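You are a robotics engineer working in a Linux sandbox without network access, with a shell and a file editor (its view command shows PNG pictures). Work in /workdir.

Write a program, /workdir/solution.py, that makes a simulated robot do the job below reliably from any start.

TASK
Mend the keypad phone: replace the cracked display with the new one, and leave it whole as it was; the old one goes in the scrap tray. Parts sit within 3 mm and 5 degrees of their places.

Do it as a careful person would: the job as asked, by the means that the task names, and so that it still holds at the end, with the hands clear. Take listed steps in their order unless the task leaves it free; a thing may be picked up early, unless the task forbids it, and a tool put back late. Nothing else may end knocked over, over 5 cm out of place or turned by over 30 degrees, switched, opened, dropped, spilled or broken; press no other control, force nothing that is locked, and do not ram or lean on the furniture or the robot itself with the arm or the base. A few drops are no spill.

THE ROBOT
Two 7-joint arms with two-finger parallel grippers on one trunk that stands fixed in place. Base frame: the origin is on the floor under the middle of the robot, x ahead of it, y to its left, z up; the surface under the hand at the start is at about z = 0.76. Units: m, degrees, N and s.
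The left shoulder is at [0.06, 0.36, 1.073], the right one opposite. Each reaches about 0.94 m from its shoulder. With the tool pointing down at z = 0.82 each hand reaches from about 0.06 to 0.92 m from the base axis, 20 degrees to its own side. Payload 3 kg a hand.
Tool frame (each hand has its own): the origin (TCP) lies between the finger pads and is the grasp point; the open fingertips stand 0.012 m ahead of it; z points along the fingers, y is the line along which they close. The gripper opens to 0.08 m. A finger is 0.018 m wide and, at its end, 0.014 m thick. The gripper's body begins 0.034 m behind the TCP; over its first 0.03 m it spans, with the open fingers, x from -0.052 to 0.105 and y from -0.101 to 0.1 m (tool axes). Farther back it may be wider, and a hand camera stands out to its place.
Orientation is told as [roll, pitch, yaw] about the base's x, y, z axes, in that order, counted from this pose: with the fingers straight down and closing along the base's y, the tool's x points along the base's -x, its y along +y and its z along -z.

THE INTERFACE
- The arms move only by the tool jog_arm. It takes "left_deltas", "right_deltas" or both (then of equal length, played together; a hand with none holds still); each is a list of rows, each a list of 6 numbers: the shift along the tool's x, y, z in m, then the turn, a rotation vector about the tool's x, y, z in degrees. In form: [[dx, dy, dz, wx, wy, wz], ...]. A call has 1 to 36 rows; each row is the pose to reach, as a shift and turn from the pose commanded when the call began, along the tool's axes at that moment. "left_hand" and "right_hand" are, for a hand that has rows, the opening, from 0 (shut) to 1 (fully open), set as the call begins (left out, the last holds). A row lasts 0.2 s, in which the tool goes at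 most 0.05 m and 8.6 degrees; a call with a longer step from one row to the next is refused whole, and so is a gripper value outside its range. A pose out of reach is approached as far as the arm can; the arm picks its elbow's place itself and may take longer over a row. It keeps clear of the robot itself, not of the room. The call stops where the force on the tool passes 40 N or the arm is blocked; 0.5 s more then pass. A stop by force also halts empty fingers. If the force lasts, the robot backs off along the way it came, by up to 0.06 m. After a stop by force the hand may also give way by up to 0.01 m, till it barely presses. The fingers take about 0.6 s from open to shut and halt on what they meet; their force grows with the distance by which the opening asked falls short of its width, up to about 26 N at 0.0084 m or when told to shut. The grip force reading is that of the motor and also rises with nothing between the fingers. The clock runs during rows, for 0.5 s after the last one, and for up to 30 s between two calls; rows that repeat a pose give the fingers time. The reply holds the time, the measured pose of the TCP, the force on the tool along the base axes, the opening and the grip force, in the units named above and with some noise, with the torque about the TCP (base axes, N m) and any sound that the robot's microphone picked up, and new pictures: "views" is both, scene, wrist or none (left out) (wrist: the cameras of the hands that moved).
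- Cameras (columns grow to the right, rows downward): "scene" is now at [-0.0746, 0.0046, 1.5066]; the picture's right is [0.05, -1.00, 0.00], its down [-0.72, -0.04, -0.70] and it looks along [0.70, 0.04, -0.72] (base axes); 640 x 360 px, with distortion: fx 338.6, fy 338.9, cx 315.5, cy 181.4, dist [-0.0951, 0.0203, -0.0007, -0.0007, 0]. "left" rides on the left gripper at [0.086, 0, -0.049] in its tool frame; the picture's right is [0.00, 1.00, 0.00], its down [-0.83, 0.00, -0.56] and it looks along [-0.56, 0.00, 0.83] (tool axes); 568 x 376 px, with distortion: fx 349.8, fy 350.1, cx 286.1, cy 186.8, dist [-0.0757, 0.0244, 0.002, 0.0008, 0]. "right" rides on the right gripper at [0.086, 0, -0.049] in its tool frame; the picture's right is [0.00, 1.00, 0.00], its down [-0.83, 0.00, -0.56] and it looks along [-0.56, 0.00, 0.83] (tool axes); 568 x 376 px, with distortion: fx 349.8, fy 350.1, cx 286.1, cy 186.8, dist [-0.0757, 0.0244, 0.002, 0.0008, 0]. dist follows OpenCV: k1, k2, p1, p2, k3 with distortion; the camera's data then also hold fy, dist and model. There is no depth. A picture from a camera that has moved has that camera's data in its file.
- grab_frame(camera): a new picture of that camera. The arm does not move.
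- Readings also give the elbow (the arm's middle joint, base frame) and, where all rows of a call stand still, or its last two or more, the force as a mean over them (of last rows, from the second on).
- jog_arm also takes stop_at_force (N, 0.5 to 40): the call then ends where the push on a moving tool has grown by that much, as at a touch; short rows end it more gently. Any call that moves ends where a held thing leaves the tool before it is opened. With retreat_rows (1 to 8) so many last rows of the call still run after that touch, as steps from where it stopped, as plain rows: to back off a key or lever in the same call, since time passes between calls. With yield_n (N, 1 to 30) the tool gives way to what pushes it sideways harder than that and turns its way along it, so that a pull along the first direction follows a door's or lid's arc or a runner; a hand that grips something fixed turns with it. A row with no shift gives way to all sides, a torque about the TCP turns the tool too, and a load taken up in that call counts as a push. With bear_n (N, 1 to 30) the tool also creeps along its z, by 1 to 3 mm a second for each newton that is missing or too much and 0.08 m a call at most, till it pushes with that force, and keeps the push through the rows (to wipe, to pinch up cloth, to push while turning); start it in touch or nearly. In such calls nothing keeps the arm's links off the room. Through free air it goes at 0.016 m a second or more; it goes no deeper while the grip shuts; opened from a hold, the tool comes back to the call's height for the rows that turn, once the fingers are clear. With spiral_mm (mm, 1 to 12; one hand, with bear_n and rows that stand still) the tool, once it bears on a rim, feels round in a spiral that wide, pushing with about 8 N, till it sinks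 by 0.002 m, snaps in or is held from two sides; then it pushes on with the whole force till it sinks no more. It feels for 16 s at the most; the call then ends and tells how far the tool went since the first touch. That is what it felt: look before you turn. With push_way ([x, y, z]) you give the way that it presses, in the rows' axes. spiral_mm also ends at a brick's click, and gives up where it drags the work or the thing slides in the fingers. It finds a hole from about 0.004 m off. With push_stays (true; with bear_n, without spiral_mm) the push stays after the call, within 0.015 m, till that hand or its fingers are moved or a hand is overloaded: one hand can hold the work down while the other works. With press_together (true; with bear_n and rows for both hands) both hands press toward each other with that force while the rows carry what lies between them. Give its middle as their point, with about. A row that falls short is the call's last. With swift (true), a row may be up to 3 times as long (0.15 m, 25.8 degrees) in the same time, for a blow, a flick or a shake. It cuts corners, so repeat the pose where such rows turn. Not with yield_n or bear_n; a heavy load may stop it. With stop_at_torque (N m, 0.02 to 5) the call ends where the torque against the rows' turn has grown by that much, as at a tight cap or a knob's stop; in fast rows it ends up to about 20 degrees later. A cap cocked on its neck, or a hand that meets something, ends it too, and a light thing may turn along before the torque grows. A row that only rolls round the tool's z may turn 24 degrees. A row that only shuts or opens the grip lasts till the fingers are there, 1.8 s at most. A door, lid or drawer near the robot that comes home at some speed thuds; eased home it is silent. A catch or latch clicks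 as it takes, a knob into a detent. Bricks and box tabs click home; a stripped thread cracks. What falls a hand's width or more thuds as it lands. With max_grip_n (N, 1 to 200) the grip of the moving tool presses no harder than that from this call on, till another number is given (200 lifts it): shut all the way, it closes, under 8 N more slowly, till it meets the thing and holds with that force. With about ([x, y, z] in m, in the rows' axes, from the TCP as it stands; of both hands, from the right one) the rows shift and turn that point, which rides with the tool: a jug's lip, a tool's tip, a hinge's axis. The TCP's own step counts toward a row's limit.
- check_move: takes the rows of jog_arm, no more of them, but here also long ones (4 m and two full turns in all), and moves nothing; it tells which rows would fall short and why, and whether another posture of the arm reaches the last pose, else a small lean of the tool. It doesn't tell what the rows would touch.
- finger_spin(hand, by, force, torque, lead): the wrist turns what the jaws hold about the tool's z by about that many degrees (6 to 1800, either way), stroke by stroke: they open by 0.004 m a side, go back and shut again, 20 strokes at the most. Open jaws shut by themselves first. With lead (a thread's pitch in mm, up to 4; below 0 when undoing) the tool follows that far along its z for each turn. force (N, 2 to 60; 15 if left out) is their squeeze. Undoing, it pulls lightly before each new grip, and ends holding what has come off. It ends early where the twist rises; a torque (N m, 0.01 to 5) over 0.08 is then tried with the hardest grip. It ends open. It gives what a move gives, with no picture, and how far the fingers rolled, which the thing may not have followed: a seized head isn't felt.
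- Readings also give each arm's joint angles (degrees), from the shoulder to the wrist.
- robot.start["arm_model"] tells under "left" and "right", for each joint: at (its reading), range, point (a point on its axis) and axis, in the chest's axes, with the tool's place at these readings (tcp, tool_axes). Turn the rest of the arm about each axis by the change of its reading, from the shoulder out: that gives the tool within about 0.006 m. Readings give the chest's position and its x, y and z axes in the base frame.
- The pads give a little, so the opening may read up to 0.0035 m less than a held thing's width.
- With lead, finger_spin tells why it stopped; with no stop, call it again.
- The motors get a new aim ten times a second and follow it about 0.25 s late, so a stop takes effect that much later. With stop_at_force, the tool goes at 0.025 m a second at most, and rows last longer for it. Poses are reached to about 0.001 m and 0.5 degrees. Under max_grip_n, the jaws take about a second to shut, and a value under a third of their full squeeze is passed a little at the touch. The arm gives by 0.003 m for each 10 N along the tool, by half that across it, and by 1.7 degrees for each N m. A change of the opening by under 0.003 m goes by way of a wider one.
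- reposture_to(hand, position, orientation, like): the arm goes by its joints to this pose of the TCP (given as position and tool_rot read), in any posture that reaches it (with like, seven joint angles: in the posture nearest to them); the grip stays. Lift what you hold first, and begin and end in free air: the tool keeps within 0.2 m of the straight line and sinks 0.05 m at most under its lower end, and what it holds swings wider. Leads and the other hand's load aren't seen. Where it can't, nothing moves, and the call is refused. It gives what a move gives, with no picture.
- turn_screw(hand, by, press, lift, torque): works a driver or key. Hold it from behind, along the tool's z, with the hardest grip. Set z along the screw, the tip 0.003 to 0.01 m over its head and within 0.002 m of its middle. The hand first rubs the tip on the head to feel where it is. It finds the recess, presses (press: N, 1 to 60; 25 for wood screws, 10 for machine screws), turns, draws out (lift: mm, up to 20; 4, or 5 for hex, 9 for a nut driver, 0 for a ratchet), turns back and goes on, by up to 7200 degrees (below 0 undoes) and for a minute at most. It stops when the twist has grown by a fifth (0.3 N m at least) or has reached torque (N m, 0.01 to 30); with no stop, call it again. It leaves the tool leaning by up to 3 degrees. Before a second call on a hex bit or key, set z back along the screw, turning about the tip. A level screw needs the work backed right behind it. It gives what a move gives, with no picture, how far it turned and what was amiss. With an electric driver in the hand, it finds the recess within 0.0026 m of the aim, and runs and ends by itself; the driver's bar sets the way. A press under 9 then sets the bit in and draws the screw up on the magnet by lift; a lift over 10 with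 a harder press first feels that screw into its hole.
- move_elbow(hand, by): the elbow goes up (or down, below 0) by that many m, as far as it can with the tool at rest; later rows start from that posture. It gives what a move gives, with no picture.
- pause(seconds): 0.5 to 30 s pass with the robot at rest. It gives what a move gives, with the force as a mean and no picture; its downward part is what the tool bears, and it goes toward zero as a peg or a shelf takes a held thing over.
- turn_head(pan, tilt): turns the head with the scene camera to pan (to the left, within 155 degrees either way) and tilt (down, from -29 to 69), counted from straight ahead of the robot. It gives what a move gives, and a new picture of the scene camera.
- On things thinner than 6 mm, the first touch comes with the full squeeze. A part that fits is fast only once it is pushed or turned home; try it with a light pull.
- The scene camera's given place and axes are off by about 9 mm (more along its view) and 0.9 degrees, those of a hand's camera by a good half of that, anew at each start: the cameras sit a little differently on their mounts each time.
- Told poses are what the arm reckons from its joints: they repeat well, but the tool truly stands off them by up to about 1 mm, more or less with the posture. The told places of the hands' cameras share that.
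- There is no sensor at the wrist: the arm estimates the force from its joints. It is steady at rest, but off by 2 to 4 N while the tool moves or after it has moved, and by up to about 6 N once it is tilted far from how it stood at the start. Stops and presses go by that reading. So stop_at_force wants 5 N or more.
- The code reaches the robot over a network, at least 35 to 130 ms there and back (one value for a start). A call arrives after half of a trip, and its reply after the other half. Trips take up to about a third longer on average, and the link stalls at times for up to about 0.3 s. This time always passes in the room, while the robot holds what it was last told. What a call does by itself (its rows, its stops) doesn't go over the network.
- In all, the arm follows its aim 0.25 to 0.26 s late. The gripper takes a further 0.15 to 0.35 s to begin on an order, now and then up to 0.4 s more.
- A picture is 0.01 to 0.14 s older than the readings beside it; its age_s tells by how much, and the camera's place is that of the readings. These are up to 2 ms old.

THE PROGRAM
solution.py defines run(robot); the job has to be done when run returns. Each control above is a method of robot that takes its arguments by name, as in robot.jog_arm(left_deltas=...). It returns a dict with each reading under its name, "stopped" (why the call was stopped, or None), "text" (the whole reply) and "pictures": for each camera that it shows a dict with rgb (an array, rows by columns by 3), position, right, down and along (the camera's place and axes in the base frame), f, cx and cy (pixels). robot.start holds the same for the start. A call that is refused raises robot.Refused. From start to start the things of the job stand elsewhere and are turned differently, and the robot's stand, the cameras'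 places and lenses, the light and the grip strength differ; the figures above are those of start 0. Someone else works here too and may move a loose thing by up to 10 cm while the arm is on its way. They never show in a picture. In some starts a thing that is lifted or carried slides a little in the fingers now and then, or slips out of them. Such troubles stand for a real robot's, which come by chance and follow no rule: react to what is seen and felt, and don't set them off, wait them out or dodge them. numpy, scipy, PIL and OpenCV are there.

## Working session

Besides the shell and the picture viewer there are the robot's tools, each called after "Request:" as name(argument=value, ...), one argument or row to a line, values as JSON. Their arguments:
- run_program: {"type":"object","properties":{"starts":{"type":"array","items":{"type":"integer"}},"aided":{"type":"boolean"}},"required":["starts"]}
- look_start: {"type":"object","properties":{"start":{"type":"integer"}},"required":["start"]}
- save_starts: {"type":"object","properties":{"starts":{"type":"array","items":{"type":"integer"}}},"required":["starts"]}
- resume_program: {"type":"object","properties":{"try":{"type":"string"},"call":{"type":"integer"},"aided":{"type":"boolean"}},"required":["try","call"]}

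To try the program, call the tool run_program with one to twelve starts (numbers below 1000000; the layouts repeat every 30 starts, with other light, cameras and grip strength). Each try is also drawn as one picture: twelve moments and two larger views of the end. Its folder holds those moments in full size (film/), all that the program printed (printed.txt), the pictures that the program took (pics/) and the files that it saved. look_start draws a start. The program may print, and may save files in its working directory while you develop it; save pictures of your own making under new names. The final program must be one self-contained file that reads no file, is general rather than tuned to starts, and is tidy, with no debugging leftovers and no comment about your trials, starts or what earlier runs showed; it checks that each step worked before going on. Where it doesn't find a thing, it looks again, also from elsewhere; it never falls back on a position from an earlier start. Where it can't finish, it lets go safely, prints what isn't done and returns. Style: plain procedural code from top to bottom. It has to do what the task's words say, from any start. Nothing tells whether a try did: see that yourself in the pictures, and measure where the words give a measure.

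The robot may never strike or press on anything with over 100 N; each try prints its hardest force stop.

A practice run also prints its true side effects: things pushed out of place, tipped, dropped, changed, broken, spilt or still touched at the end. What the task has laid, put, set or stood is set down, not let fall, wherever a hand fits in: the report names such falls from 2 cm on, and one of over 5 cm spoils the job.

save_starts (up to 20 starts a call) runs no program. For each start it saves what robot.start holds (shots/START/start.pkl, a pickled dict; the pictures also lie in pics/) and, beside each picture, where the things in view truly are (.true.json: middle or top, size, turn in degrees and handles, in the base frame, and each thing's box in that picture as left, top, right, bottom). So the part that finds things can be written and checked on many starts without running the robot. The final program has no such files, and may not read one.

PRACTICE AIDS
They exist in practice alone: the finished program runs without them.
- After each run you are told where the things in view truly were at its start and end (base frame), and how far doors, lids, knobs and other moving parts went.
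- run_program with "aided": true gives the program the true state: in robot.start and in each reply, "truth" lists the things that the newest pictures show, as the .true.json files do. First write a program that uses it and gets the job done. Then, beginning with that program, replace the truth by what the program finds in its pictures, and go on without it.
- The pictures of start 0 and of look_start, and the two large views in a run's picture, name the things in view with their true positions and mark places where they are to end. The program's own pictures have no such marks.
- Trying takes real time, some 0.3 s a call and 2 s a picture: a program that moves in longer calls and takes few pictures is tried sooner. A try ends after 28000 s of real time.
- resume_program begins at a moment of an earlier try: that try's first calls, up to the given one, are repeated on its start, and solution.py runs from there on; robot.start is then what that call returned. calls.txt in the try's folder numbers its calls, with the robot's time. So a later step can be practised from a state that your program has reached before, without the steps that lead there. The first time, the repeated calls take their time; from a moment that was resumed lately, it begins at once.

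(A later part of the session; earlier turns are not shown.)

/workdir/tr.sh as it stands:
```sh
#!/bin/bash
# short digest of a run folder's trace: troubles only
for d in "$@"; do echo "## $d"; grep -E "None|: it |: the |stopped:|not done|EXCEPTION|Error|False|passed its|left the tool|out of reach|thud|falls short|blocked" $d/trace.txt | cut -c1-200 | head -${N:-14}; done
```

Request:
run_program(
  starts=[108,40,41,50,51,52,53,54,55,56,57,58],
  aided=true,
)

```text
start 108: the program ran to its end; ended at 431 s after 294 calls; force stops 0; side effects: none; picture: runs/022_start108/film.png
truly, at the start (base frame, m): new display middle [0.7, 0.002, 0.776], turned -77.0 degrees; steel bezel middle [0.762, 0.145, 0.794], turned -90.0 degrees; keypad middle [0.71, 0.145, 0.796], turned -90.0 degrees; phone chassis middle [0.74, 0.145, 0.786], turned -90.0 degrees; front shell middle [0.74, 0.145, 0.794], turned -90.0 degrees; torch bumper middle [0.801, 0.145, 0.795], turned -90.0 degrees; plain bumper middle [0.678, 0.145, 0.794], turned -90.0 degrees; cracked display middle [0.766, 0.145, 0.793], turned -90.0 degrees; scrap top [0.699, -0.138, 0.764], turned -88.0 degrees; scrap tray middle [0.699, -0.138, 0.77], turned -88.0 degrees; charging plug middle [0.723, -0.23, 0.763], turned -90.0 degrees; display rest middle [0.7, 0.002, 0.766], turned -77.0 degrees; charging cable middle [0.691, -0.313, 0.763]; phone with a flat battery middle [0.85, -0.16, 0.764], turned 90.0 degrees; spare battery middle [0.865, -0.09, 0.763], turned -90.0 degrees; spare battery middle [0.865, -0.025, 0.763], turned -90.0 degrees
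truly, at the end (base frame, m): new display middle [0.766, 0.145, 0.793], turned -90.0 degrees; keypad middle [0.71, 0.145, 0.796], turned -90.0 degrees; front shell middle [0.74, 0.145, 0.794], turned -90.0 degrees; torch bumper middle [0.801, 0.145, 0.795], turned -90.0 degrees; plain bumper middle [0.678, 0.145, 0.794], turned -90.0 degrees; cracked display middle [0.701, -0.137, 0.766], turned -88.0 degrees; scrap top [0.699, -0.138, 0.764], turned -88.0 degrees; charging cable middle [0.691, -0.313, 0.763]; leaflet middle [0.793, 0.489, 0.862], turned -86.0 degrees; charging plug middle [0.723, -0.23, 0.763], turned -90.0 degrees; bench charger middle [0.79, -0.46, 0.777], turned -90.0 degrees; scrap tray middle [0.699, -0.138, 0.77], turned -88.0 degrees
cpu 21 t 431.3 OK ['torch bumper: it slipped out of the fingers']

start 40: the program ran to its end; ended at 406 s after 270 calls; force stops 0; side effects: none; picture: runs/022_start40/film.png
truly, at the start (base frame, m): new display middle [0.644, -0.03, 0.776], turned -89.0 degrees; steel bezel middle [0.762, 0.145, 0.794], turned -90.0 degrees; keypad middle [0.71, 0.145, 0.796], turned -90.0 degrees; phone chassis middle [0.74, 0.145, 0.786], turned -90.0 degrees; front shell middle [0.74, 0.145, 0.794], turned -90.0 degrees; torch bumper middle [0.801, 0.145, 0.795], turned -90.0 degrees; plain bumper middle [0.678, 0.145, 0.794], turned -90.0 degrees; cracked display middle [0.766, 0.145, 0.793], turned -90.0 degrees; scrap top [0.575, 0.155, 0.764], turned -157.0 degrees; leaflet middle [0.793, 0.421, 0.862], turned -95.0 degrees; scrap tray middle [0.575, 0.155, 0.77], turned -157.0 degrees; display rest middle [0.644, -0.03, 0.766], turned -89.0 degrees; charging plug middle [0.723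, -0.23, 0.763], turned -90.0 degrees; charging cable middle [0.691, -0.313, 0.763]
truly, at the end (base frame, m): new display middle [0.766, 0.145, 0.793], turned -90.0 degrees; steel bezel middle [0.762, 0.145, 0.794], turned -90.0 degrees; keypad middle [0.709, 0.145, 0.796], turned -90.0 degrees; front shell middle [0.74, 0.145, 0.794], turned -90.0 degrees; torch bumper middle [0.801, 0.145, 0.795], turned -90.0 degrees; plain bumper middle [0.678, 0.145, 0.794], turned -90.0 degrees; cracked display middle [0.576, 0.155, 0.766], turned -67.0 degrees; scrap top [0.575, 0.155, 0.764], turned -157.0 degrees; charging cable middle [0.691, -0.313, 0.763]; scrap tray middle [0.575, 0.155, 0.77], turned -157.0 degrees; leaflet middle [0.793, 0.421, 0.862], turned -95.0 degrees; charging plug middle [0.723, -0.23, 0.763], turned -90.0 degrees; bench charger middle [0.79, -0.46, 0.777], turned -90.0 degrees
cpu 17 t 405.6 OK []

start 41: the program ran to its end; ended at 541 s after 382 calls; force stops 0; side effects: none; picture: runs/022_start41/film.png
truly, at the start (base frame, m): new display middle [0.765, -0.039, 0.776], turned -87.0 degrees; steel bezel middle [0.762, 0.095, 0.794], turned -90.0 degrees; keypad middle [0.71, 0.095, 0.796], turned -90.0 degrees; phone chassis middle [0.74, 0.095, 0.786], turned -90.0 degrees; front shell middle [0.74, 0.095, 0.794], turned -90.0 degrees; torch bumper middle [0.801, 0.095, 0.795], turned -90.0 degrees; plain bumper middle [0.678, 0.095, 0.794], turned -90.0 degrees; cracked display middle [0.766, 0.095, 0.793], turned -90.0 degrees; scrap top [0.617, -0.104, 0.764], turned -116.0 degrees; leaflet middle [0.78, 0.503, 0.862], turned -93.0 degrees; scrap tray middle [0.617, -0.104, 0.77], turned -116.0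 degrees; charging plug middle [0.723, -0.28, 0.763], turned -90.0 degrees; charging cable middle [0.691, -0.363, 0.763]
truly, at the end (base frame, m): new display middle [0.766, 0.095, 0.793], turned -90.0 degrees; steel bezel middle [0.762, 0.095, 0.794], turned -90.0 degrees; keypad middle [0.71, 0.095, 0.796], turned -90.0 degrees; front shell middle [0.74, 0.095, 0.794], turned -90.0 degrees; torch bumper middle [0.801, 0.095, 0.795], turned -90.0 degrees; plain bumper middle [0.678, 0.095, 0.794], turned -90.0 degrees; cracked display middle [0.619, -0.105, 0.766], turned -116.0 degrees; scrap top [0.617, -0.104, 0.764], turned -116.0 degrees; charging cable middle [0.691, -0.363, 0.763]; leaflet middle [0.78, 0.503, 0.862], turned -93.0 degrees; charging plug middle [0.723, -0.28, 0.763], turned -90.0 degrees; scrap tray middle [0.617, -0.104, 0.77], turned -116.0 degrees; bench charger middle [0.79, -0.51, 0.777], turned -90.0 degrees
cpu 29 t 540.8 OK ['torch bumper: it slipped out of the fingers', 'plain bumper: it did not go into its seat', 'plain bumper: it slipped out of the fingers']

start 50: the program ran to its end; ended at 482 s after 321 calls; force stops 0; side effects: none; picture: runs/022_start50/film.png
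truly, at the start (base frame, m): new display middle [0.701, 0.046, 0.776], turned -115.0 degrees; steel bezel middle [0.812, 0.145, 0.794], turned -90.0 degrees; keypad middle [0.76, 0.145, 0.796], turned -90.0 degrees; phone chassis middle [0.79, 0.145, 0.786], turned -90.0 degrees; front shell middle [0.79, 0.145, 0.794], turned -90.0 degrees; torch bumper middle [0.851, 0.145, 0.795], turned -90.0 degrees; plain bumper middle [0.728, 0.145, 0.794], turned -90.0 degrees; cracked display middle [0.816, 0.145, 0.793], turned -90.0 degrees; scrap top [0.712, -0.107, 0.764], turned -77.0 degrees; scrap tray middle [0.712, -0.107, 0.77], turned -77.0 degrees; display rest middle [0.701, 0.046, 0.766], turned -115.0 degrees; charging plug middle [0.773, -0.23, 0.763], turned -90.0 degrees; charging cable middle [0.741, -0.313, 0.763]; phone with a flat battery middle [0.9, -0.16, 0.764], turned 90.0 degrees; leaflet middle [0.835, 0.572, 0.862], turned -88.0 degrees; spare battery middle [0.915, -0.09, 0.763], turned -90.0 degrees
truly, at the end (base frame, m): new display middle [0.815, 0.145, 0.793], turned -90.0 degrees; steel bezel middle [0.811, 0.145, 0.794], turned -90.0 degrees; keypad middle [0.76, 0.145, 0.796], turned -90.0 degrees; front shell middle [0.79, 0.145, 0.794], turned -90.0 degrees; torch bumper middle [0.851, 0.145, 0.795], turned -90.0 degrees; plain bumper middle [0.728, 0.145, 0.794], turned -89.0 degrees; cracked display middle [0.713, -0.108, 0.766], turned -79.0 degrees; scrap top [0.712, -0.107, 0.764], turned -77.0 degrees; charging cable middle [0.741, -0.313, 0.763]; charging plug middle [0.773, -0.23, 0.763], turned -90.0 degrees
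cpu 26 t 482.3 OK ['plain bumper: it slipped out of the fingers']

start 51: the program ran to its end; ended at 452 s after 312 calls; force stops 0; side effects: none; picture: runs/022_start51/film.png
truly, at the start (base frame, m): new display middle [0.586, -0.034, 0.776], turned -93.0 degrees; steel bezel middle [0.712, 0.095, 0.794], turned -90.0 degrees; keypad middle [0.66, 0.095, 0.796], turned -90.0 degrees; phone chassis middle [0.69, 0.095, 0.786], turned -90.0 degrees; front shell middle [0.69, 0.095, 0.794], turned -90.0 degrees; torch bumper middle [0.751, 0.095, 0.795], turned -90.0 degrees; plain bumper middle [0.628, 0.095, 0.794], turned -90.0 degrees; cracked display middle [0.716, 0.095, 0.793], turned -90.0 degrees; scrap top [0.603, -0.168, 0.764], turned -71.0 degrees; scrap tray middle [0.603, -0.168, 0.77], turned -71.0 degrees; charging plug middle [0.673, -0.28, 0.763], turned -90.0 degrees; charging cable middle [0.641, -0.363, 0.763]; display rest middle [0.586, -0.034, 0.766], turned -93.0 degrees; leaflet middle [0.768, 0.438, 0.862], turned -89.0 degrees; phone with a flat battery middle [0.8, -0.21, 0.764], turned 90.0 degrees; spare battery middle [0.815, -0.14, 0.763], turned -90.0 degrees
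truly, at the end (base frame, m): new display middle [0.716, 0.095, 0.793], turned -90.0 degrees; steel bezel middle [0.712, 0.095, 0.794], turned -90.0 degrees; keypad middle [0.66, 0.095, 0.796], turned -90.0 degrees; front shell middle [0.69, 0.095, 0.794], turned -90.0 degrees; torch bumper middle [0.751, 0.095, 0.795], turned -90.0 degrees; plain bumper middle [0.628, 0.095, 0.794], turned -89.0 degrees; cracked display middle [0.604, -0.167, 0.766], turned -71.0 degrees; scrap top [0.603, -0.168, 0.764], turned -71.0 degrees; charging cable middle [0.641, -0.363, 0.763]; charging plug middle [0.673, -0.28, 0.763], turned -90.0 degrees; leaflet middle [0.768, 0.438, 0.862], turned -89.0 degrees; scrap tray middle [0.603, -0.168, 0.77], turned -71.0 degrees; bench charger middle [0.74, -0.51, 0.777], turned -90.0 degrees
cpu 18 t 452.3 OK ['bezel: it slipped out of the fingers']

start 52: the program ran to its end; ended at 426 s after 300 calls; force stops 0; side effects: none; picture: runs/022_start52/film.png
truly, at the start (base frame, m): new display middle [0.72, -0.033, 0.776], turned -101.0 degrees; steel bezel middle [0.762, 0.095, 0.794], turned -90.0 degrees; keypad middle [0.71, 0.095, 0.796], turned -90.0 degrees; phone chassis middle [0.74, 0.095, 0.786], turned -90.0 degrees; front shell middle [0.74, 0.095, 0.794], turned -90.0 degrees; torch bumper middle [0.801, 0.095, 0.795], turned -90.0 degrees; plain bumper middle [0.678, 0.095, 0.794], turned -90.0 degrees; cracked display middle [0.766, 0.095, 0.793], turned -90.0 degrees; scrap top [0.655, -0.19, 0.764], turned -79.0 degrees; scrap tray middle [0.655, -0.19, 0.77], turned -79.0 degrees; charging plug middle [0.723, -0.28, 0.763], turned -90.0 degrees; display rest middle [0.72, -0.033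, 0.766], turned -101.0 degrees; charging cable middle [0.691, -0.363, 0.763]; phone with a flat battery middle [0.85, -0.21, 0.764], turned 90.0 degrees; spare battery middle [0.865, -0.14, 0.763], turned -90.0 degrees; spare battery middle [0.865, -0.075, 0.763], turned -90.0 degrees
truly, at the end (base frame, m): new display middle [0.766, 0.095, 0.793], turned -90.0 degrees; steel bezel middle [0.762, 0.095, 0.794], turned -90.0 degrees; keypad middle [0.71, 0.095, 0.796], turned -90.0 degrees; front shell middle [0.74, 0.095, 0.794], turned -90.0 degrees; torch bumper middle [0.801, 0.095, 0.795], turned -89.0 degrees; plain bumper middle [0.678, 0.095, 0.794], turned -89.0 degrees; cracked display middle [0.656, -0.19, 0.766], turned -79.0 degrees; scrap top [0.655, -0.19, 0.764], turned -79.0 degrees; charging cable middle [0.691, -0.363, 0.763]; scrap tray middle [0.655, -0.19, 0.77], turned -79.0 degrees; leaflet middle [0.792, 0.442, 0.862], turned -101.0 degrees; charging plug middle [0.723, -0.28, 0.763], turned -90.0 degrees; bench charger middle [0.79, -0.51, 0.777], turned -90.0 degrees
cpu 17 t 426.0 OK []

start 53: the program ran to its end; ended at 401 s after 274 calls; force stops 0; side effects: none; picture: runs/022_start53/film.png
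truly, at the start (base frame, m): new display middle [0.702, 0.006, 0.776], turned -82.0 degrees; steel bezel middle [0.762, 0.145, 0.794], turned -90.0 degrees; keypad middle [0.71, 0.145, 0.796], turned -90.0 degrees; phone chassis middle [0.74, 0.145, 0.786], turned -90.0 degrees; front shell middle [0.74, 0.145, 0.794], turned -90.0 degrees; torch bumper middle [0.801, 0.145, 0.795], turned -90.0 degrees; plain bumper middle [0.678, 0.145, 0.794], turned -90.0 degrees; cracked display middle [0.766, 0.145, 0.793], turned -90.0 degrees; scrap top [0.673, -0.128, 0.764], turned -79.0 degrees; leaflet middle [0.791, 0.484, 0.862], turned -83.0 degrees; scrap tray middle [0.673, -0.128, 0.77], turned -79.0 degrees; charging cable middle [0.691, -0.313, 0.763]; charging plug middle [0.723, -0.23, 0.763], turned -90.0 degrees; display rest middle [0.702, 0.006, 0.766], turned -82.0 degrees; phone with a flat battery middle [0.85, -0.16, 0.764], turned 90.0 degrees; bench charger middle [0.79, -0.46, 0.777], turned -90.0 degrees
truly, at the end (base frame, m): new display middle [0.766, 0.144, 0.793], turned -90.0 degrees; steel bezel middle [0.762, 0.144, 0.794], turned -90.0 degrees; keypad middle [0.71, 0.145, 0.796], turned -90.0 degrees; front shell middle [0.74, 0.145, 0.794], turned -90.0 degrees; torch bumper middle [0.801, 0.145, 0.795], turned -90.0 degrees; plain bumper middle [0.678, 0.145, 0.794], turned -90.0 degrees; cracked display middle [0.674, -0.128, 0.766], turned -79.0 degrees; scrap top [0.673, -0.128, 0.764], turned -79.0 degrees; charging cable middle [0.691, -0.313, 0.763]; leaflet middle [0.791, 0.484, 0.862], turned -83.0 degrees; charging plug middle [0.723, -0.23, 0.763], turned -90.0 degrees; bench charger middle [0.79, -0.46, 0.777], turned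 -90.0 degrees; scrap tray middle [0.673, -0.128, 0.77], turned -79.0 degrees
cpu 16 t 400.5 OK []

start 54: the program ran to its end; ended at 386 s after 270 calls; force stops 0; side effects: none; picture: runs/022_start54/film.png
truly, at the start (base frame, m): new display middle [0.689, -0.051, 0.776], turned -87.0 degrees; steel bezel middle [0.712, 0.095, 0.794], turned -90.0 degrees; keypad middle [0.66, 0.095, 0.796], turned -90.0 degrees; phone chassis middle [0.69, 0.095, 0.786], turned -90.0 degrees; front shell middle [0.69, 0.095, 0.794], turned -90.0 degrees; torch bumper middle [0.751, 0.095, 0.795], turned -90.0 degrees; plain bumper middle [0.628, 0.095, 0.794], turned -90.0 degrees; cracked display middle [0.716, 0.095, 0.793], turned -90.0 degrees; scrap top [0.535, -0.046, 0.764], turned -105.0 degrees; leaflet middle [0.761, 0.45, 0.862], turned -89.0 degrees; scrap tray middle [0.535, -0.046, 0.77], turned -105.0 degrees; charging plug middle [0.673, -0.28, 0.763], turned -90.0 degrees; display rest middle [0.689, -0.051, 0.766], turned -87.0 degrees; charging cable middle [0.641, -0.363, 0.763]
truly, at the end (base frame, m): new display middle [0.716, 0.095, 0.793], turned -90.0 degrees; steel bezel middle [0.712, 0.095, 0.794], turned -90.0 degrees; keypad middle [0.66, 0.094, 0.796], turned -90.0 degrees; front shell middle [0.69, 0.095, 0.794], turned -90.0 degrees; torch bumper middle [0.751, 0.095, 0.795], turned -90.0 degrees; plain bumper middle [0.628, 0.095, 0.794], turned -89.0 degrees; cracked display middle [0.537, -0.047, 0.766], turned -105.0 degrees; scrap top [0.535, -0.046, 0.764], turned -105.0 degrees; charging cable middle [0.641, -0.363, 0.763]; charging plug middle [0.673, -0.28, 0.763], turned -90.0 degrees; leaflet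 middle [0.761, 0.45, 0.862], turned -89.0 degrees; bench charger middle [0.74, -0.51, 0.777], turned -90.0 degrees; scrap tray middle [0.535, -0.046, 0.77], turned -105.0 degrees
cpu 16 t 386.2 OK []

start 55: the program ran to its end; ended at 378 s after 264 calls; force stops 0; side effects: none; picture: runs/022_start55/film.png
truly, at the start (base frame, m): new display middle [0.714, 0.015, 0.776], turned -102.0 degrees; steel bezel middle [0.712, 0.145, 0.794], turned -90.0 degrees; keypad middle [0.66, 0.145, 0.796], turned -90.0 degrees; phone chassis middle [0.69, 0.145, 0.786], turned -90.0 degrees; front shell middle [0.69, 0.145, 0.794], turned -90.0 degrees; torch bumper middle [0.751, 0.145, 0.795], turned -90.0 degrees; plain bumper middle [0.628, 0.145, 0.794], turned -90.0 degrees; cracked display middle [0.716, 0.145, 0.793], turned -90.0 degrees; scrap top [0.553, -0.002, 0.764], turned -83.0 degrees; scrap tray middle [0.553, -0.002, 0.77], turned -83.0 degrees; charging plug middle [0.673, -0.23, 0.763], turned -90.0 degrees; display rest middle [0.714, 0.015, 0.766], turned -102.0 degrees; charging cable middle [0.641, -0.313, 0.763]; leaflet middle [0.763, 0.466, 0.862], turned -90.0 degrees; phone with a flat battery middle [0.8, -0.16, 0.764], turned 90.0 degrees; spare battery middle [0.815, -0.09, 0.763], turned -90.0 degrees
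truly, at the end (base frame, m): new display middle [0.716, 0.145, 0.793], turned -90.0 degrees; steel bezel middle [0.712, 0.145, 0.794], turned -90.0 degrees; keypad middle [0.66, 0.145, 0.796], turned -90.0 degrees; front shell middle [0.69, 0.145, 0.794], turned -90.0 degrees; torch bumper middle [0.751, 0.145, 0.795], turned -90.0 degrees; plain bumper middle [0.628, 0.145, 0.794], turned -91.0 degrees; cracked display middle [0.555, -0.002, 0.766], turned -83.0 degrees; scrap top [0.553, -0.002, 0.764], turned -83.0 degrees; charging cable middle [0.641, -0.313, 0.763]; leaflet middle [0.763, 0.466, 0.862], turned -90.0 degrees; charging plug middle [0.673, -0.23, 0.763], turned -90.0 degrees; bench charger middle [0.74, -0.46, 0.777], turned -90.0 degrees
cpu 16 t 377.7 OK []

start 56: the program ran to its end; ended at 410 s after 274 calls; force stops 0; side effects: none; picture: runs/022_start56/film.png
truly, at the start (base frame, m): new display middle [0.737, 0.014, 0.776], turned -73.0 degrees; steel bezel middle [0.812, 0.145, 0.794], turned -90.0 degrees; keypad middle [0.76, 0.145, 0.796], turned -90.0 degrees; phone chassis middle [0.79, 0.145, 0.786], turned -90.0 degrees; front shell middle [0.79, 0.145, 0.794], turned -90.0 degrees; torch bumper middle [0.851, 0.145, 0.795], turned -90.0 degrees; plain bumper middle [0.728, 0.145, 0.794], turned -90.0 degrees; cracked display middle [0.816, 0.145, 0.793], turned -90.0 degrees; scrap top [0.685, -0.141, 0.764], turned -93.0 degrees; scrap tray middle [0.685, -0.141, 0.77], turned -93.0 degrees; charging plug middle [0.773, -0.23, 0.763], turned -90.0 degrees; charging cable middle [0.741, -0.313, 0.763]; display rest middle [0.737, 0.014, 0.766], turned -73.0 degrees; phone with a flat battery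 middle [0.9, -0.16, 0.764], turned 90.0 degrees; spare battery middle [0.915, -0.09, 0.763], turned -90.0 degrees; bench charger middle [0.84, -0.46, 0.777], turned -90.0 degrees
truly, at the end (base frame, m): new display middle [0.816, 0.145, 0.793], turned -90.0 degrees; keypad middle [0.76, 0.145, 0.796], turned -90.0 degrees; front shell middle [0.79, 0.145, 0.794], turned -90.0 degrees; torch bumper middle [0.851, 0.145, 0.795], turned -90.0 degrees; plain bumper middle [0.728, 0.145, 0.794], turned -90.0 degrees; cracked display middle [0.687, -0.141, 0.766], turned -93.0 degrees; scrap top [0.685, -0.141, 0.764], turned -93.0 degrees; charging cable middle [0.741, -0.313, 0.763]; scrap tray middle [0.685, -0.141, 0.77], turned -93.0 degrees; charging plug middle [0.773, -0.23, 0.763], turned -90.0 degrees
cpu 15 t 410.2 OK []

start 57: the program ran to its end; ended at 387 s after 264 calls; force stops 0; side effects: none; picture: runs/022_start57/film.png
truly, at the start (base frame, m): new display middle [0.653, 0.016, 0.776], turned -63.0 degrees; steel bezel middle [0.762, 0.145, 0.794], turned -90.0 degrees; keypad middle [0.71, 0.145, 0.796], turned -90.0 degrees; phone chassis middle [0.74, 0.145, 0.786], turned -90.0 degrees; front shell middle [0.74, 0.145, 0.794], turned -90.0 degrees; torch bumper middle [0.801, 0.145, 0.795], turned -90.0 degrees; plain bumper middle [0.678, 0.145, 0.794], turned -90.0 degrees; cracked display middle [0.766, 0.145, 0.793], turned -90.0 degrees; scrap top [0.602, -0.131, 0.764], turned -91.0 degrees; scrap tray middle [0.602, -0.131, 0.77], turned -91.0 degrees; charging plug middle [0.723, -0.23, 0.763], turned -90.0 degrees; charging cable middle [0.691, -0.313, 0.763]; display rest middle [0.653, 0.016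, 0.766], turned -63.0 degrees; phone with a flat battery middle [0.85, -0.16, 0.764], turned 90.0 degrees; spare battery middle [0.865, -0.09, 0.763], turned -90.0 degrees; leaflet middle [0.785, 0.459, 0.862], turned -99.0 degrees
truly, at the end (base frame, m): new display middle [0.766, 0.145, 0.793], turned -90.0 degrees; steel bezel middle [0.762, 0.144, 0.794], turned -90.0 degrees; keypad middle [0.71, 0.145, 0.796], turned -90.0 degrees; front shell middle [0.74, 0.145, 0.794], turned -90.0 degrees; torch bumper middle [0.801, 0.145, 0.795], turned -90.0 degrees; plain bumper middle [0.678, 0.145, 0.794], turned -90.0 degrees; cracked display middle [0.604, -0.131, 0.766], turned -91.0 degrees; scrap top [0.602, -0.131, 0.764], turned -91.0 degrees; charging cable middle [0.691, -0.313, 0.763]; leaflet middle [0.785, 0.459, 0.862], turned -99.0 degrees; scrap tray middle [0.602, -0.131, 0.77], turned -91.0 degrees; charging plug middle [0.723, -0.23, 0.763], turned -90.0 degrees; bench charger middle [0.79, -0.46, 0.777], turned -90.0 degrees
cpu 16 t 387.5 OK []

start 58: the program ran to its end; ended at 400 s after 276 calls; force stops 0; side effects: none; picture: runs/022_start58/film.png
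truly, at the start (base frame, m): new display middle [0.734, 0.065, 0.776], turned -81.0 degrees; steel bezel middle [0.812, 0.195, 0.794], turned -90.0 degrees; keypad middle [0.76, 0.195, 0.796], turned -90.0 degrees; phone chassis middle [0.79, 0.195, 0.786], turned -90.0 degrees; front shell middle [0.79, 0.195, 0.794], turned -90.0 degrees; torch bumper middle [0.851, 0.195, 0.795], turned -90.0 degrees; plain bumper middle [0.728, 0.195, 0.794], turned -90.0 degrees; cracked display middle [0.816, 0.195, 0.793], turned -90.0 degrees; scrap top [0.743, -0.055, 0.764], turned -78.0 degrees
truly, at the end (base frame, m): new display middle [0.816, 0.195, 0.793], turned -90.0 degrees; steel bezel middle [0.812, 0.195, 0.794], turned -90.0 degrees; keypad middle [0.76, 0.195, 0.796], turned -90.0 degrees; front shell middle [0.79, 0.195, 0.794], turned -90.0 degrees; torch bumper middle [0.851, 0.195, 0.795], turned -90.0 degrees; plain bumper middle [0.728, 0.195, 0.794], turned -90.0 degrees; cracked display middle [0.744, -0.055, 0.766], turned -78.0 degrees; scrap top [0.743, -0.055, 0.764], turned -78.0 degrees; charging cable middle [0.741, -0.263, 0.763]
cpu 16 t 400.1 OK []
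```

```bash
cd /workdir; grep -h "  mount " runs/022_*/trace.txt | cut -d']' -f2- | cut -c1-110; grep -h "  holder" runs/022_*/trace.txt | cut -d']' -f2- | cut -c1-170; ./tr.sh runs/022_*
```

```text
   mount left 30 [-0.4, -3.0, 12.5, 0.1, -0.1, -0.2] True [0.95, 0.81, 0.68, 0.61, 0.57]
   mount right 30 [6.4, 2.8, -3.9, 0.1, 0.0, -0.3] True [0.97, 0.82, 0.76, 0.75, 0.67]
   mount left 30 [3.4, -0.2, -4.7, 0.2, -0.4, -0.1] True [0.97, 0.75, 0.71, 0.68, 0.56]
   mount right 30 [-5.4, 3.4, 8.1, 0.2, 0.1, -0.1] True [0.94, 0.78, 0.77, 0.7, 0.67]
   mount left 30 [-1.1, 0.9, 3.1, 0.2, 0.1, -0.1] True [0.96, 0.73, 0.71, 0.7, 0.69]
   mount right 30 [4.2, 6.5, -3.5, 0.1, -0.3, -0.4] True [0.98, 0.8, 0.78, 0.74, 0.66]
   mount left 30 [-0.6, -2.8, 1.6, 0.2, -0.2, 0.3] True [0.97, 0.83, 0.75, 0.45, 0.41]
   mount right 30 [3.0, -1.3, 6.3, 0.1, 0.1, -0.6] True [0.97, 0.89, 0.86, 0.82, 0.49]
   mount left 30 [-0.7, -2.9, 4.3, 0.1, -0.4, 0.1] True [0.97, 0.82, 0.78, 0.61, 0.59]
   mount right 30 [-2.1, -1.8, -2.0, 0.2, -0.3, -0.1] True [0.94, 0.72, 0.7, 0.68, 0.42]
   mount left 30 [1.4, 1.5, -12.5, 0.1, -0.5, -0.2] True [0.98, 0.77, 0.68, 0.62, 0.37]
   mount right 30 [0.7, -1.0, 9.0, 0.2, 0.4, -0.5] True [0.97, 0.82, 0.73, 0.67, 0.54]
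   mount left 30 [0.3, 0.3, 9.0, 0.1, -0.1, -0.1] True [0.97, 0.96, 0.82, 0.81, 0.67]
   mount right 30 [-5.2, 3.0, 10.9, 0.2, 0.0, 0.4] True [0.96, 0.81, 0.8, 0.79, 0.7]
   mount left 30 [0.4, -5.0, -0.6, 0.1, -0.0, -0.1] True [0.98, 0.83, 0.82, 0.79, 0.6]
   mount right 30 [0.9, -0.3, 4.3, 0.2, -0.4, -0.2] True [0.97, 0.82, 0.81, 0.78, 0.61]
   mount left 30 [-2.5, -6.4, -2.3, 0.0, -0.2, -0.3] True [0.95, 0.79, 0.73, 0.59, 0.5]
   mount right 30 [1.7, -3.0, 2.8, 0.2, 0.3, 0.0] True [0.96, 0.95, 0.8, 0.79, 0.78]
   mount left 30 [1.4, -5.4, 5.4, 0.0, 0.0, 0.2] True [0.96, 0.7, 0.67, 0.41, 0.4]
   mount right 30 [0.4, 4.5, -9.7, 0.2, 0.3, -0.2] True [0.98, 0.78, 0.76, 0.72, 0.7]
   mount left 30 [0.9, 2.4, 8.7, 0.1, 0.2, -0.5] True [0.95, 0.77, 0.74, 0.73, 0.57]
   mount right 30 [0.8, -3.4, 6.3, 0.1, -0.0, 0.4] True [0.96, 0.84, 0.63, 0.55, 0.38]
   mount left 30 [-0.5, 3.0, 3.9, 0.1, -0.3, -0.0] True [0.91, 0.7, 0.68, 0.67, 0.65]
   mount right 30 [-1.8, -1.3, 0.4, 0.1, 0.3, 0.3] True [0.93, 0.73, 0.72, 0.69, 0.64]
   holder [740.5, 145.6, 760.5, 0.0, 0.0, 0.1] TRUE [740.0, 145.0, 789.0] yaw 0.0 tilt 0 mount [-0.5, -3.3, 12.7, -0.2, -0.0, -0.2]
   holder [739.3, 144.7, 760.9, 0.0, 0.0, -0.1] TRUE [740.0, 145.0, 789.0] yaw 0.0 tilt 0 mount [3.5, -0.5, -4.5, -0.0, -0.5, -0.1]
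   holder [741.5, 94.7, 761.3, 0.0, 0.0, -0.1] TRUE [740.0, 95.0, 789.0] yaw 0.0 tilt 0 mount [-1.3, -0.0, 3.5, -0.4, 0.2, -0.1]
   holder [790.1, 144.9, 761.1, 0.0, 0.0, 0.1] TRUE [790.0, 145.0, 789.0] yaw 0.0 tilt 0 mount [-0.8, -2.8, 1.6, 0.2, -0.1, 0.3]
   holder [690.1, 94.6, 761.6, 0.0, 0.0, 0.2] TRUE [690.0, 95.0, 789.0] yaw 0.0 tilt 0 mount [-0.9, -3.7, 4.7, -0.5, -0.3, 0.0]
   holder [740.5, 95.3, 760.6, 0.0, 0.0, -0.1] TRUE [740.0, 95.0, 789.0] yaw 0.0 tilt 0 mount [1.8, 1.1, -12.3, -0.1, -0.7, -0.2]
   holder [741.0, 144.3, 760.8, 0.0, 0.0, -0.1] TRUE [740.0, 145.0, 789.0] yaw 0.0 tilt 0 mount [0.3, -0.5, 9.4, -0.4, -0.2, -0.1]
   holder [689.3, 95.0, 760.8, 0.0, 0.0, -0.2] TRUE [690.0, 95.0, 789.0] yaw 0.0 tilt 0 mount [0.6, -6.0, -0.1, -0.5, -0.2, -0.1]
   holder [689.6, 144.2, 760.9, 0.0, 0.0, -0.1] TRUE [690.0, 145.0, 789.0] yaw 0.0 tilt 0 mount [-2.4, -7.0, -2.0, -0.3, -0.2, -0.3]
   holder [791.5, 145.2, 761.1, 0.0, 0.0, 0.2] TRUE [790.0, 145.0, 789.0] yaw 0.0 tilt 0 mount [1.3, -6.2, 5.8, -0.5, 0.1, 0.2]
   holder [741.2, 145.1, 760.8, 0.0, 0.0, 0.0] TRUE [740.0, 145.0, 789.0] yaw 0.0 tilt 0 mount [1.0, 1.6, 9.1, -0.5, 0.1, -0.4]
   holder [790.9, 195.9, 761.3, 0.0, 0.0, 0.1] TRUE [790.0, 195.0, 789.0] yaw 0.0 tilt 0 mount [-0.6, 2.9, 3.9, 0.1, -0.2, -0.0]
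## runs/022_start108
[231 t336.1 p72]    * bring/fit/carry stopped in row 17 (left hand): the held thing left the tool; the commanded pose is now the []
[236 t346.9 p74] torch bumper: it slipped out of the fingers
## runs/022_start40
## runs/022_start41
[58 t91.4 p21]    * bring/lay_on_bench/carry stopped in row 17 (left hand): the held thing left the tool; the commanded pose is now the []
[63 t103.1 p23] torch bumper: it slipped out of the fingers
[323 t446.4 p96] plain bumper: it did not go into its seat
[344 t483.8 p103]    * bring/fit/carry stopped in row 19 (left hand): the held thing left the tool; the commanded pose is now the []
[349 t494.6 p105] plain bumper: it slipped out of the fingers
## runs/022_start50
[122 t189.6 p41]    * bring/lay_in_tray/carry  ['left hand out of reach, approached as far as the arm can: row 12 (row 12: the arm is stretched; short by 0.012 m and 1.0 degrees)']
[242 t356.8 p76]    * bring/fit/carry stopped in row 19 (left hand): the held thing left the tool; the commanded pose is now the []
[247 t367.5 p78] plain bumper: it slipped out of the fingers
## runs/022_start51
[106 t168.9 p36]    * bring/lay_on_bench/carry stopped in row 11 (left hand): the held thing left the tool; the commanded pose is now the []
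[111 t176.6 p38] bezel: it slipped out of the fingers
## runs/022_start52
## runs/022_start53
## runs/022_start54
## runs/022_start55
## runs/022_start56
## runs/022_start57
## runs/022_start58
```

```bash
cd /workdir; awk '/===== torch bumper seat/{f=1} f' runs/022_start41/trace.txt | cut -c1-210 | head -90
```

```text
[234 t336.2 p72] ===== torch bumper seat
[236 t341.4 p73]   near torch bumper [597.2, 435.1, 759.7, -0.0, -0.0, -0.1] (0.88, [0.88, 0.88, 0.88]) TRUE [597.0, 435.0, 760.0] yaw 0.0 tilt 0
[239 t344.8 p74]   near torch bumper [597.0, 435.2, 759.9, 0.0, 0.0, -0.1] (0.93, [0.93, 0.93]) TRUE [597.0, 435.0, 760.0] yaw 0.0 tilt 0
[244 t350.1 p75]   held torch bumper [-0.2, -0.1, -16.7, -0.4, 0.0, 0.4] [0.93] at [596.8, 435.4, 775.4, -0.6, 0.0, 0.3] TRUE [596.0, 436.0, 775.0] yaw 0.0 tilt 1
[246 t356.6 p76]   held torch bumper [-0.2, -0.1, -16.6, -0.5, 0.0, 0.2] [0.95] at [800.8, 94.9, 805.9, -0.3, 0.2, -0.2] TRUE [800.0, 95.0, 806.0] yaw 0.0 tilt 0
[253 t363.8 p76]   lower torch bumper 14.4
[254 t364.7 p77]   held torch bumper [-0.2, -0.1, -16.6, -0.5, -0.0, 0.3] [0.95] at [802.3, 95.3, 799.4, 0.2, -0.0, -0.0] TRUE [802.0, 95.0, 799.0] yaw 0.0 tilt 0
[256 t366.8 p78]   held torch bumper [-0.2, -0.1, -16.7, -0.6, -0.0, 0.1] [0.95] at [801.9, 95.0, 805.5, 0.1, 0.1, -0.2] TRUE [802.0, 95.0, 806.0] yaw 0.0 tilt 0
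[259 t371.8 p78]    * bring/fit/lower  ['heard: snap']
[259 t371.8 p78]   lower torch bumper -0.1
[260 t372.8 p79]   held torch bumper [-0.1, -0.0, -16.7, -0.6, -0.0, 0.1] [0.73] at [801.4, 94.6, 784.7, 0.0, 0.1, 0.3] TRUE [801.0, 95.0, 785.0] yaw 0.0 tilt 0
[263 t376.7 p80]   near torch bumper [800.9, 94.7, 785.0, -0.0, -0.0, 0.1] (0.87, [0.87, 0.87]) TRUE [801.0, 95.0, 785.0] yaw 0.0 tilt 0
[263 t376.7 p80]   seated? torch bumper True [-0.1, -0.1, 0.0, -0.0, -0.0, 0.1]
[263 t376.7 p80] done: torch bumper to its seat
[263 t376.7 p80] ===== plain bumper seat
[265 t381.6 p81]   near plain bumper [547.0, 435.0, 760.0, 0.0, -0.0, -0.2] (0.98, [0.98, 0.98, 0.98]) TRUE [547.0, 435.0, 760.0] yaw 0.0 tilt 0
[268 t384.9 p82]   near plain bumper [547.0, 435.0, 760.1, 0.0, -0.0, -0.2] (0.99, [0.99, 0.99]) TRUE [547.0, 435.0, 760.0] yaw 0.0 tilt 0
[273 t390.6 p83]   held plain bumper [-0.5, 0.0, -17.9, -0.1, 0.1, 0.1] [0.97] at [546.9, 435.2, 773.7, -0.1, -0.0, -0.1] TRUE [547.0, 435.0, 774.0] yaw 0.0 tilt 0
[275 t396.1 p84]   held plain bumper [-0.5, 0.1, -18.0, -0.2, 0.1, -0.1] [0.97] at [678.4, 94.8, 807.2, -0.2, -0.0, -0.3] TRUE [678.0, 95.0, 807.0] yaw 0.0 tilt 0
[278 t399.8 p84]   lower plain bumper 14.4
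[279 t400.8 p85]   held plain bumper [-0.5, 0.1, -17.9, -0.2, 0.1, -0.1] [0.97] at [677.0, 94.5, 799.4, -0.2, -0.0, 0.1] TRUE [677.0, 95.0, 799.0] yaw 0.0 tilt 0
[281 t402.8 p86]   held plain bumper [-0.5, 0.1, -17.9, -0.3, 0.1, -0.2] [0.97] at [676.7, 94.4, 806.9, -0.3, -0.0, 0.1] TRUE [677.0, 95.0, 807.0] yaw 0.0 tilt 0
[284 t406.6 p86]   lower plain bumper 14.4
[285 t407.5 p87]   held plain bumper [-0.6, 0.1, -17.9, -0.2, 0.1, -0.1] [0.97] at [677.1, 94.0, 799.4, 0.3, 0.1, 0.2] TRUE [677.0, 94.0, 799.0] yaw 0.0 tilt 1
[287 t409.5 p88]   held plain bumper [-0.5, 0.1, -17.9, -0.3, 0.1, -0.2] [0.97] at [677.0, 94.4, 806.8, 0.2, 0.1, 0.1] TRUE [677.0, 94.0, 807.0] yaw 0.0 tilt 0
[294 t416.7 p88]   lower plain bumper 14.4
[295 t417.6 p89]   held plain bumper [-0.5, 0.1, -17.9, -0.2, 0.1, -0.1] [0.97] at [677.4, 94.3, 799.4, 0.3, 0.1, 0.2] TRUE [677.0, 94.0, 799.0] yaw 0.0 tilt 1
[297 t419.6 p90]   held plain bumper [-0.5, 0.1, -17.9, -0.2, 0.1, -0.1] [0.97] at [677.4, 94.6, 806.8, 0.3, 0.1, 0.2] TRUE [677.0, 95.0, 806.0] yaw 0.0 tilt 0
[304 t426.8 p90]   lower plain bumper 14.4
[305 t427.7 p91]   held plain bumper [-0.5, 0.1, -17.9, -0.3, 0.1, -0.2] [0.97] at [677.3, 93.9, 799.4, 0.0, 0.1, -0.3] TRUE [677.0, 94.0, 799.0] yaw 0.0 tilt 0
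[307 t429.7 p92]   held plain bumper [-0.5, 0.1, -17.9, -0.3, 0.1, -0.2] [0.97] at [676.9, 94.3, 806.7, 0.0, 0.1, -0.2] TRUE [677.0, 94.0, 806.0] yaw 0.0 tilt 0
[314 t436.7 p92]   lower plain bumper 14.1
[315 t437.6 p93]   held plain bumper [-0.5, 0.1, -17.9, -0.3, 0.1, -0.2] [0.97] at [678.2, 94.1, 799.1, 0.1, -0.2, 0.0] TRUE [678.0, 94.0, 799.0] yaw 0.0 tilt 0
[317 t439.6 p94]   held plain bumper [-0.5, 0.1, -17.9, -0.3, 0.1, -0.2] [0.97] at [678.1, 94.3, 807.0, 0.1, -0.2, -0.0] TRUE [678.0, 94.0, 807.0] yaw 0.0 tilt 0
[320 t443.5 p94]   lower plain bumper 14.4
[321 t444.4 p95]   held plain bumper [-0.5, 0.1, -17.9, -0.3, 0.1, -0.2] [0.97] at [676.5, 94.1, 799.4, 0.1, -0.2, -0.1] TRUE [677.0, 94.0, 799.0] yaw 0.0 tilt 0
[323 t446.4 p96]   held plain bumper [-0.5, 0.1, -17.9, -0.3, 0.1, -0.2] [0.97] at [676.6, 94.3, 806.7, 0.1, -0.2, -0.0] TRUE [677.0, 94.0, 806.0] yaw 0.0 tilt 0
[323 t446.4 p96] plain bumper: it did not go into its seat
[323 t446.4 p96]   spot [-0.195, 0.34] 665
[325 t451.9 p97]   held plain bumper [-0.4, 0.1, -18.0, -0.4, 0.1, -0.3] [0.97] at [546.6, 435.0, 773.6, -0.2, -0.0, -0.1] TRUE [546.0, 435.0, 774.0] yaw 0.0 tilt 0
[326 t454.3 p97]   lower plain bumper -1.3
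[329 t457.8 p98]   near plain bumper [546.9, 434.9, 760.1, -0.0, -0.0, 0.3] (0.99, [0.99, 0.99, 0.99]) TRUE [547.0, 435.0, 760.0] yaw 0.0 tilt 0
[329 t457.8 p98] done: plain bumper to its bench
[331 t462.5 p99]   near front shell [739.8, 95.0, 788.9, -0.0, -0.0, -0.3] (0.8, [0.8, 0.8, 0.8]) TRUE [740.0, 95.0, 789.0] yaw 0.0 tilt 0
[331 t462.5 p99]   seated? front shell True [0.1, 0.2, -0.1, -0.0, -0.0, -0.3]
[333 t465.3 p100]   near torch bumper [800.9, 94.8, 784.9, 0.0, 0.0, 0.1] (0.86, [0.86, 0.86]) TRUE [801.0, 95.0, 785.0] yaw 0.0 tilt 0
[333 t465.3 p100]   seated? torch bumper True [-0.1, -0.1, -0.1, 0.0, 0.0, 0.0]
[333 t465.3 p100] ===== plain bumper seat
[335 t470.2 p101]   near plain bumper [547.0, 434.9, 759.8, -0.0, -0.0, 0.3] (0.98, [0.98, 0.98, 0.98]) TRUE [547.0, 435.0, 760.0] yaw 0.0 tilt 0
[338 t473.5 p102]   near plain bumper [546.8, 435.0, 760.1, 0.0, -0.0, 0.3] (0.99, [0.99, 0.99]) TRUE [547.0, 435.0, 760.0] yaw 0.0 tilt 0
[343 t479.2 p103]   held plain bumper [-0.3, -0.0, -17.5, 0.0, 0.0, 0.3] [0.96] at [546.8, 435.4, 774.6, -0.1, 0.0, 0.8] TRUE [547.0, 435.0, 774.0] yaw 0.0 tilt 0
[344 t483.8 p103]    * bring/fit/carry stopped in row 19 (left hand): the held thing left the tool; the commanded pose is now the []
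[347 t487.9 p104]   anywhere plain bumper [586.8, 138.2, 759.5, -0.0, 0.0, -0.3] (0.95, [0.95, 0.92, 0.77]) TRUE [586.0, 138.0, 760.0] yaw 0.0 tilt 0
[349 t494.6 p105]   near plain bumper [586.2, 138.2, 760.5, -0.0, -0.0, -0.1] (0.99, [0.99, 0.99, 0.99]) TRUE [586.0, 138.0, 760.0] yaw 0.0 tilt 0
[349 t494.6 p105] plain bumper: it slipped out of the fingers
[349 t494.6 p105] done: plain bumper to its bench
[351 t498.1 p106]   near front shell [739.9, 94.6, 788.7, -0.0, -0.0, -0.2] (0.82, [0.82, 0.81, 0.81]) TRUE [740.0, 95.0, 789.0] yaw 0.0 tilt 0
[351 t498.1 p106]   seated? front shell True [0.2, -0.2, -0.2, -0.0, -0.0, -0.3]
[353 t500.8 p107]   near torch bumper [801.3, 94.9, 784.9, 0.0, 0.0, 0.2] (0.89, [0.89, 0.89]) TRUE [801.0, 95.0, 785.0] yaw 0.0 tilt 0
[353 t500.8 p107]   seated? torch bumper True [0.2, -0.0, -0.0, 0.0, 0.0, 0.1]
[353 t500.8 p107] ===== plain bumper seat
[355 t504.4 p108]   near plain bumper [586.4, 138.2, 759.9, -0.0, -0.0, -0.2] (0.98, [0.98, 0.98, 0.98]) TRUE [586.0, 138.0, 760.0] yaw 0.0 tilt 0
[358 t507.7 p109]   near plain bumper [586.0, 138.2, 760.1, 0.0, -0.0, -0.3] (0.99, [0.99, 0.99]) TRUE [586.0, 138.0, 760.0] yaw 0.0 tilt 0
[363 t513.6 p110]   held plain bumper [-0.3, -0.0, -17.4, -0.3, -0.1, 0.4] [0.97] at [585.2, 138.0, 774.6, -0.3, 0.0, -0.2] TRUE [585.0, 138.0, 774.0] yaw 0.0 tilt 0
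[365 t516.7 p111]   held plain bumper [-0.3, 0.0, -17.5, -0.4, -0.1, 0.3] [0.97] at [677.9, 94.8, 806.6, -0.1, -0.2, 0.1] TRUE [678.0, 95.0, 807.0] yaw 0.0 tilt 0
[370 t523.5 p111]    * bring/fit/lower  ['heard: snap']
[370 t523.5 p111]   lower plain bumper 0.1
[371 t524.5 p112]   held plain bumper [-0.2, -0.0, -17.5, -0.5, -0.1, 0.2] [0.97] at [678.2, 94.8, 785.0, -0.1, 0.1, -0.0] TRUE [678.0, 95.0, 785.0] yaw 0.0 tilt 0
[374 t528.0 p113]   near plain bumper [678.2, 94.9, 785.1, -0.0, 0.0, 0.1] (0.96, [0.96, 0.96]) TRUE [678.0, 95.0, 785.0] yaw 0.0 tilt 0
[374 t528.0 p113]   seated? plain bumper True [0.0, 0.2, 0.1, -0.0, 0.0, 0.0]
[374 t528.0 p113] done: plain bumper to its seat
[376 t530.9 p114]   near front shell [740.2, 94.7, 788.8, 0.0, -0.0, -0.3] (0.79, [0.79, 0.79, 0.55]) TRUE [740.0, 95.0, 789.0] yaw 0.0 tilt 0
[376 t530.9 p114]   seated? front shell True [0.6, -0.1, -0.2, 0.0, -0.0, -0.3]
[378 t533.6 p115]   near torch bumper [801.1, 94.6, 784.9, -0.0, 0.0, 0.3] (0.86, [0.86, 0.86]) TRUE [801.0, 95.0, 785.0] yaw 0.0 tilt 0
[378 t533.6 p115]   seated? torch bumper True [0.1, -0.3, -0.1, -0.0, 0.0, 0.2]
[380 t536.5 p116]   near plain bumper [678.2, 94.9, 785.0, -0.0, 0.0, 0.1] (0.97, [0.97, 0.97]) TRUE [678.0, 95.0, 785.0] yaw 0.0 tilt 0
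[380 t536.5 p116]   seated? plain bumper True [-0.1, 0.1, 0.1, -0.0, 0.0, 0.1]
[380 t536.5 p116] The phone is mended and whole, and the cracked display is in the scrap tray.
```

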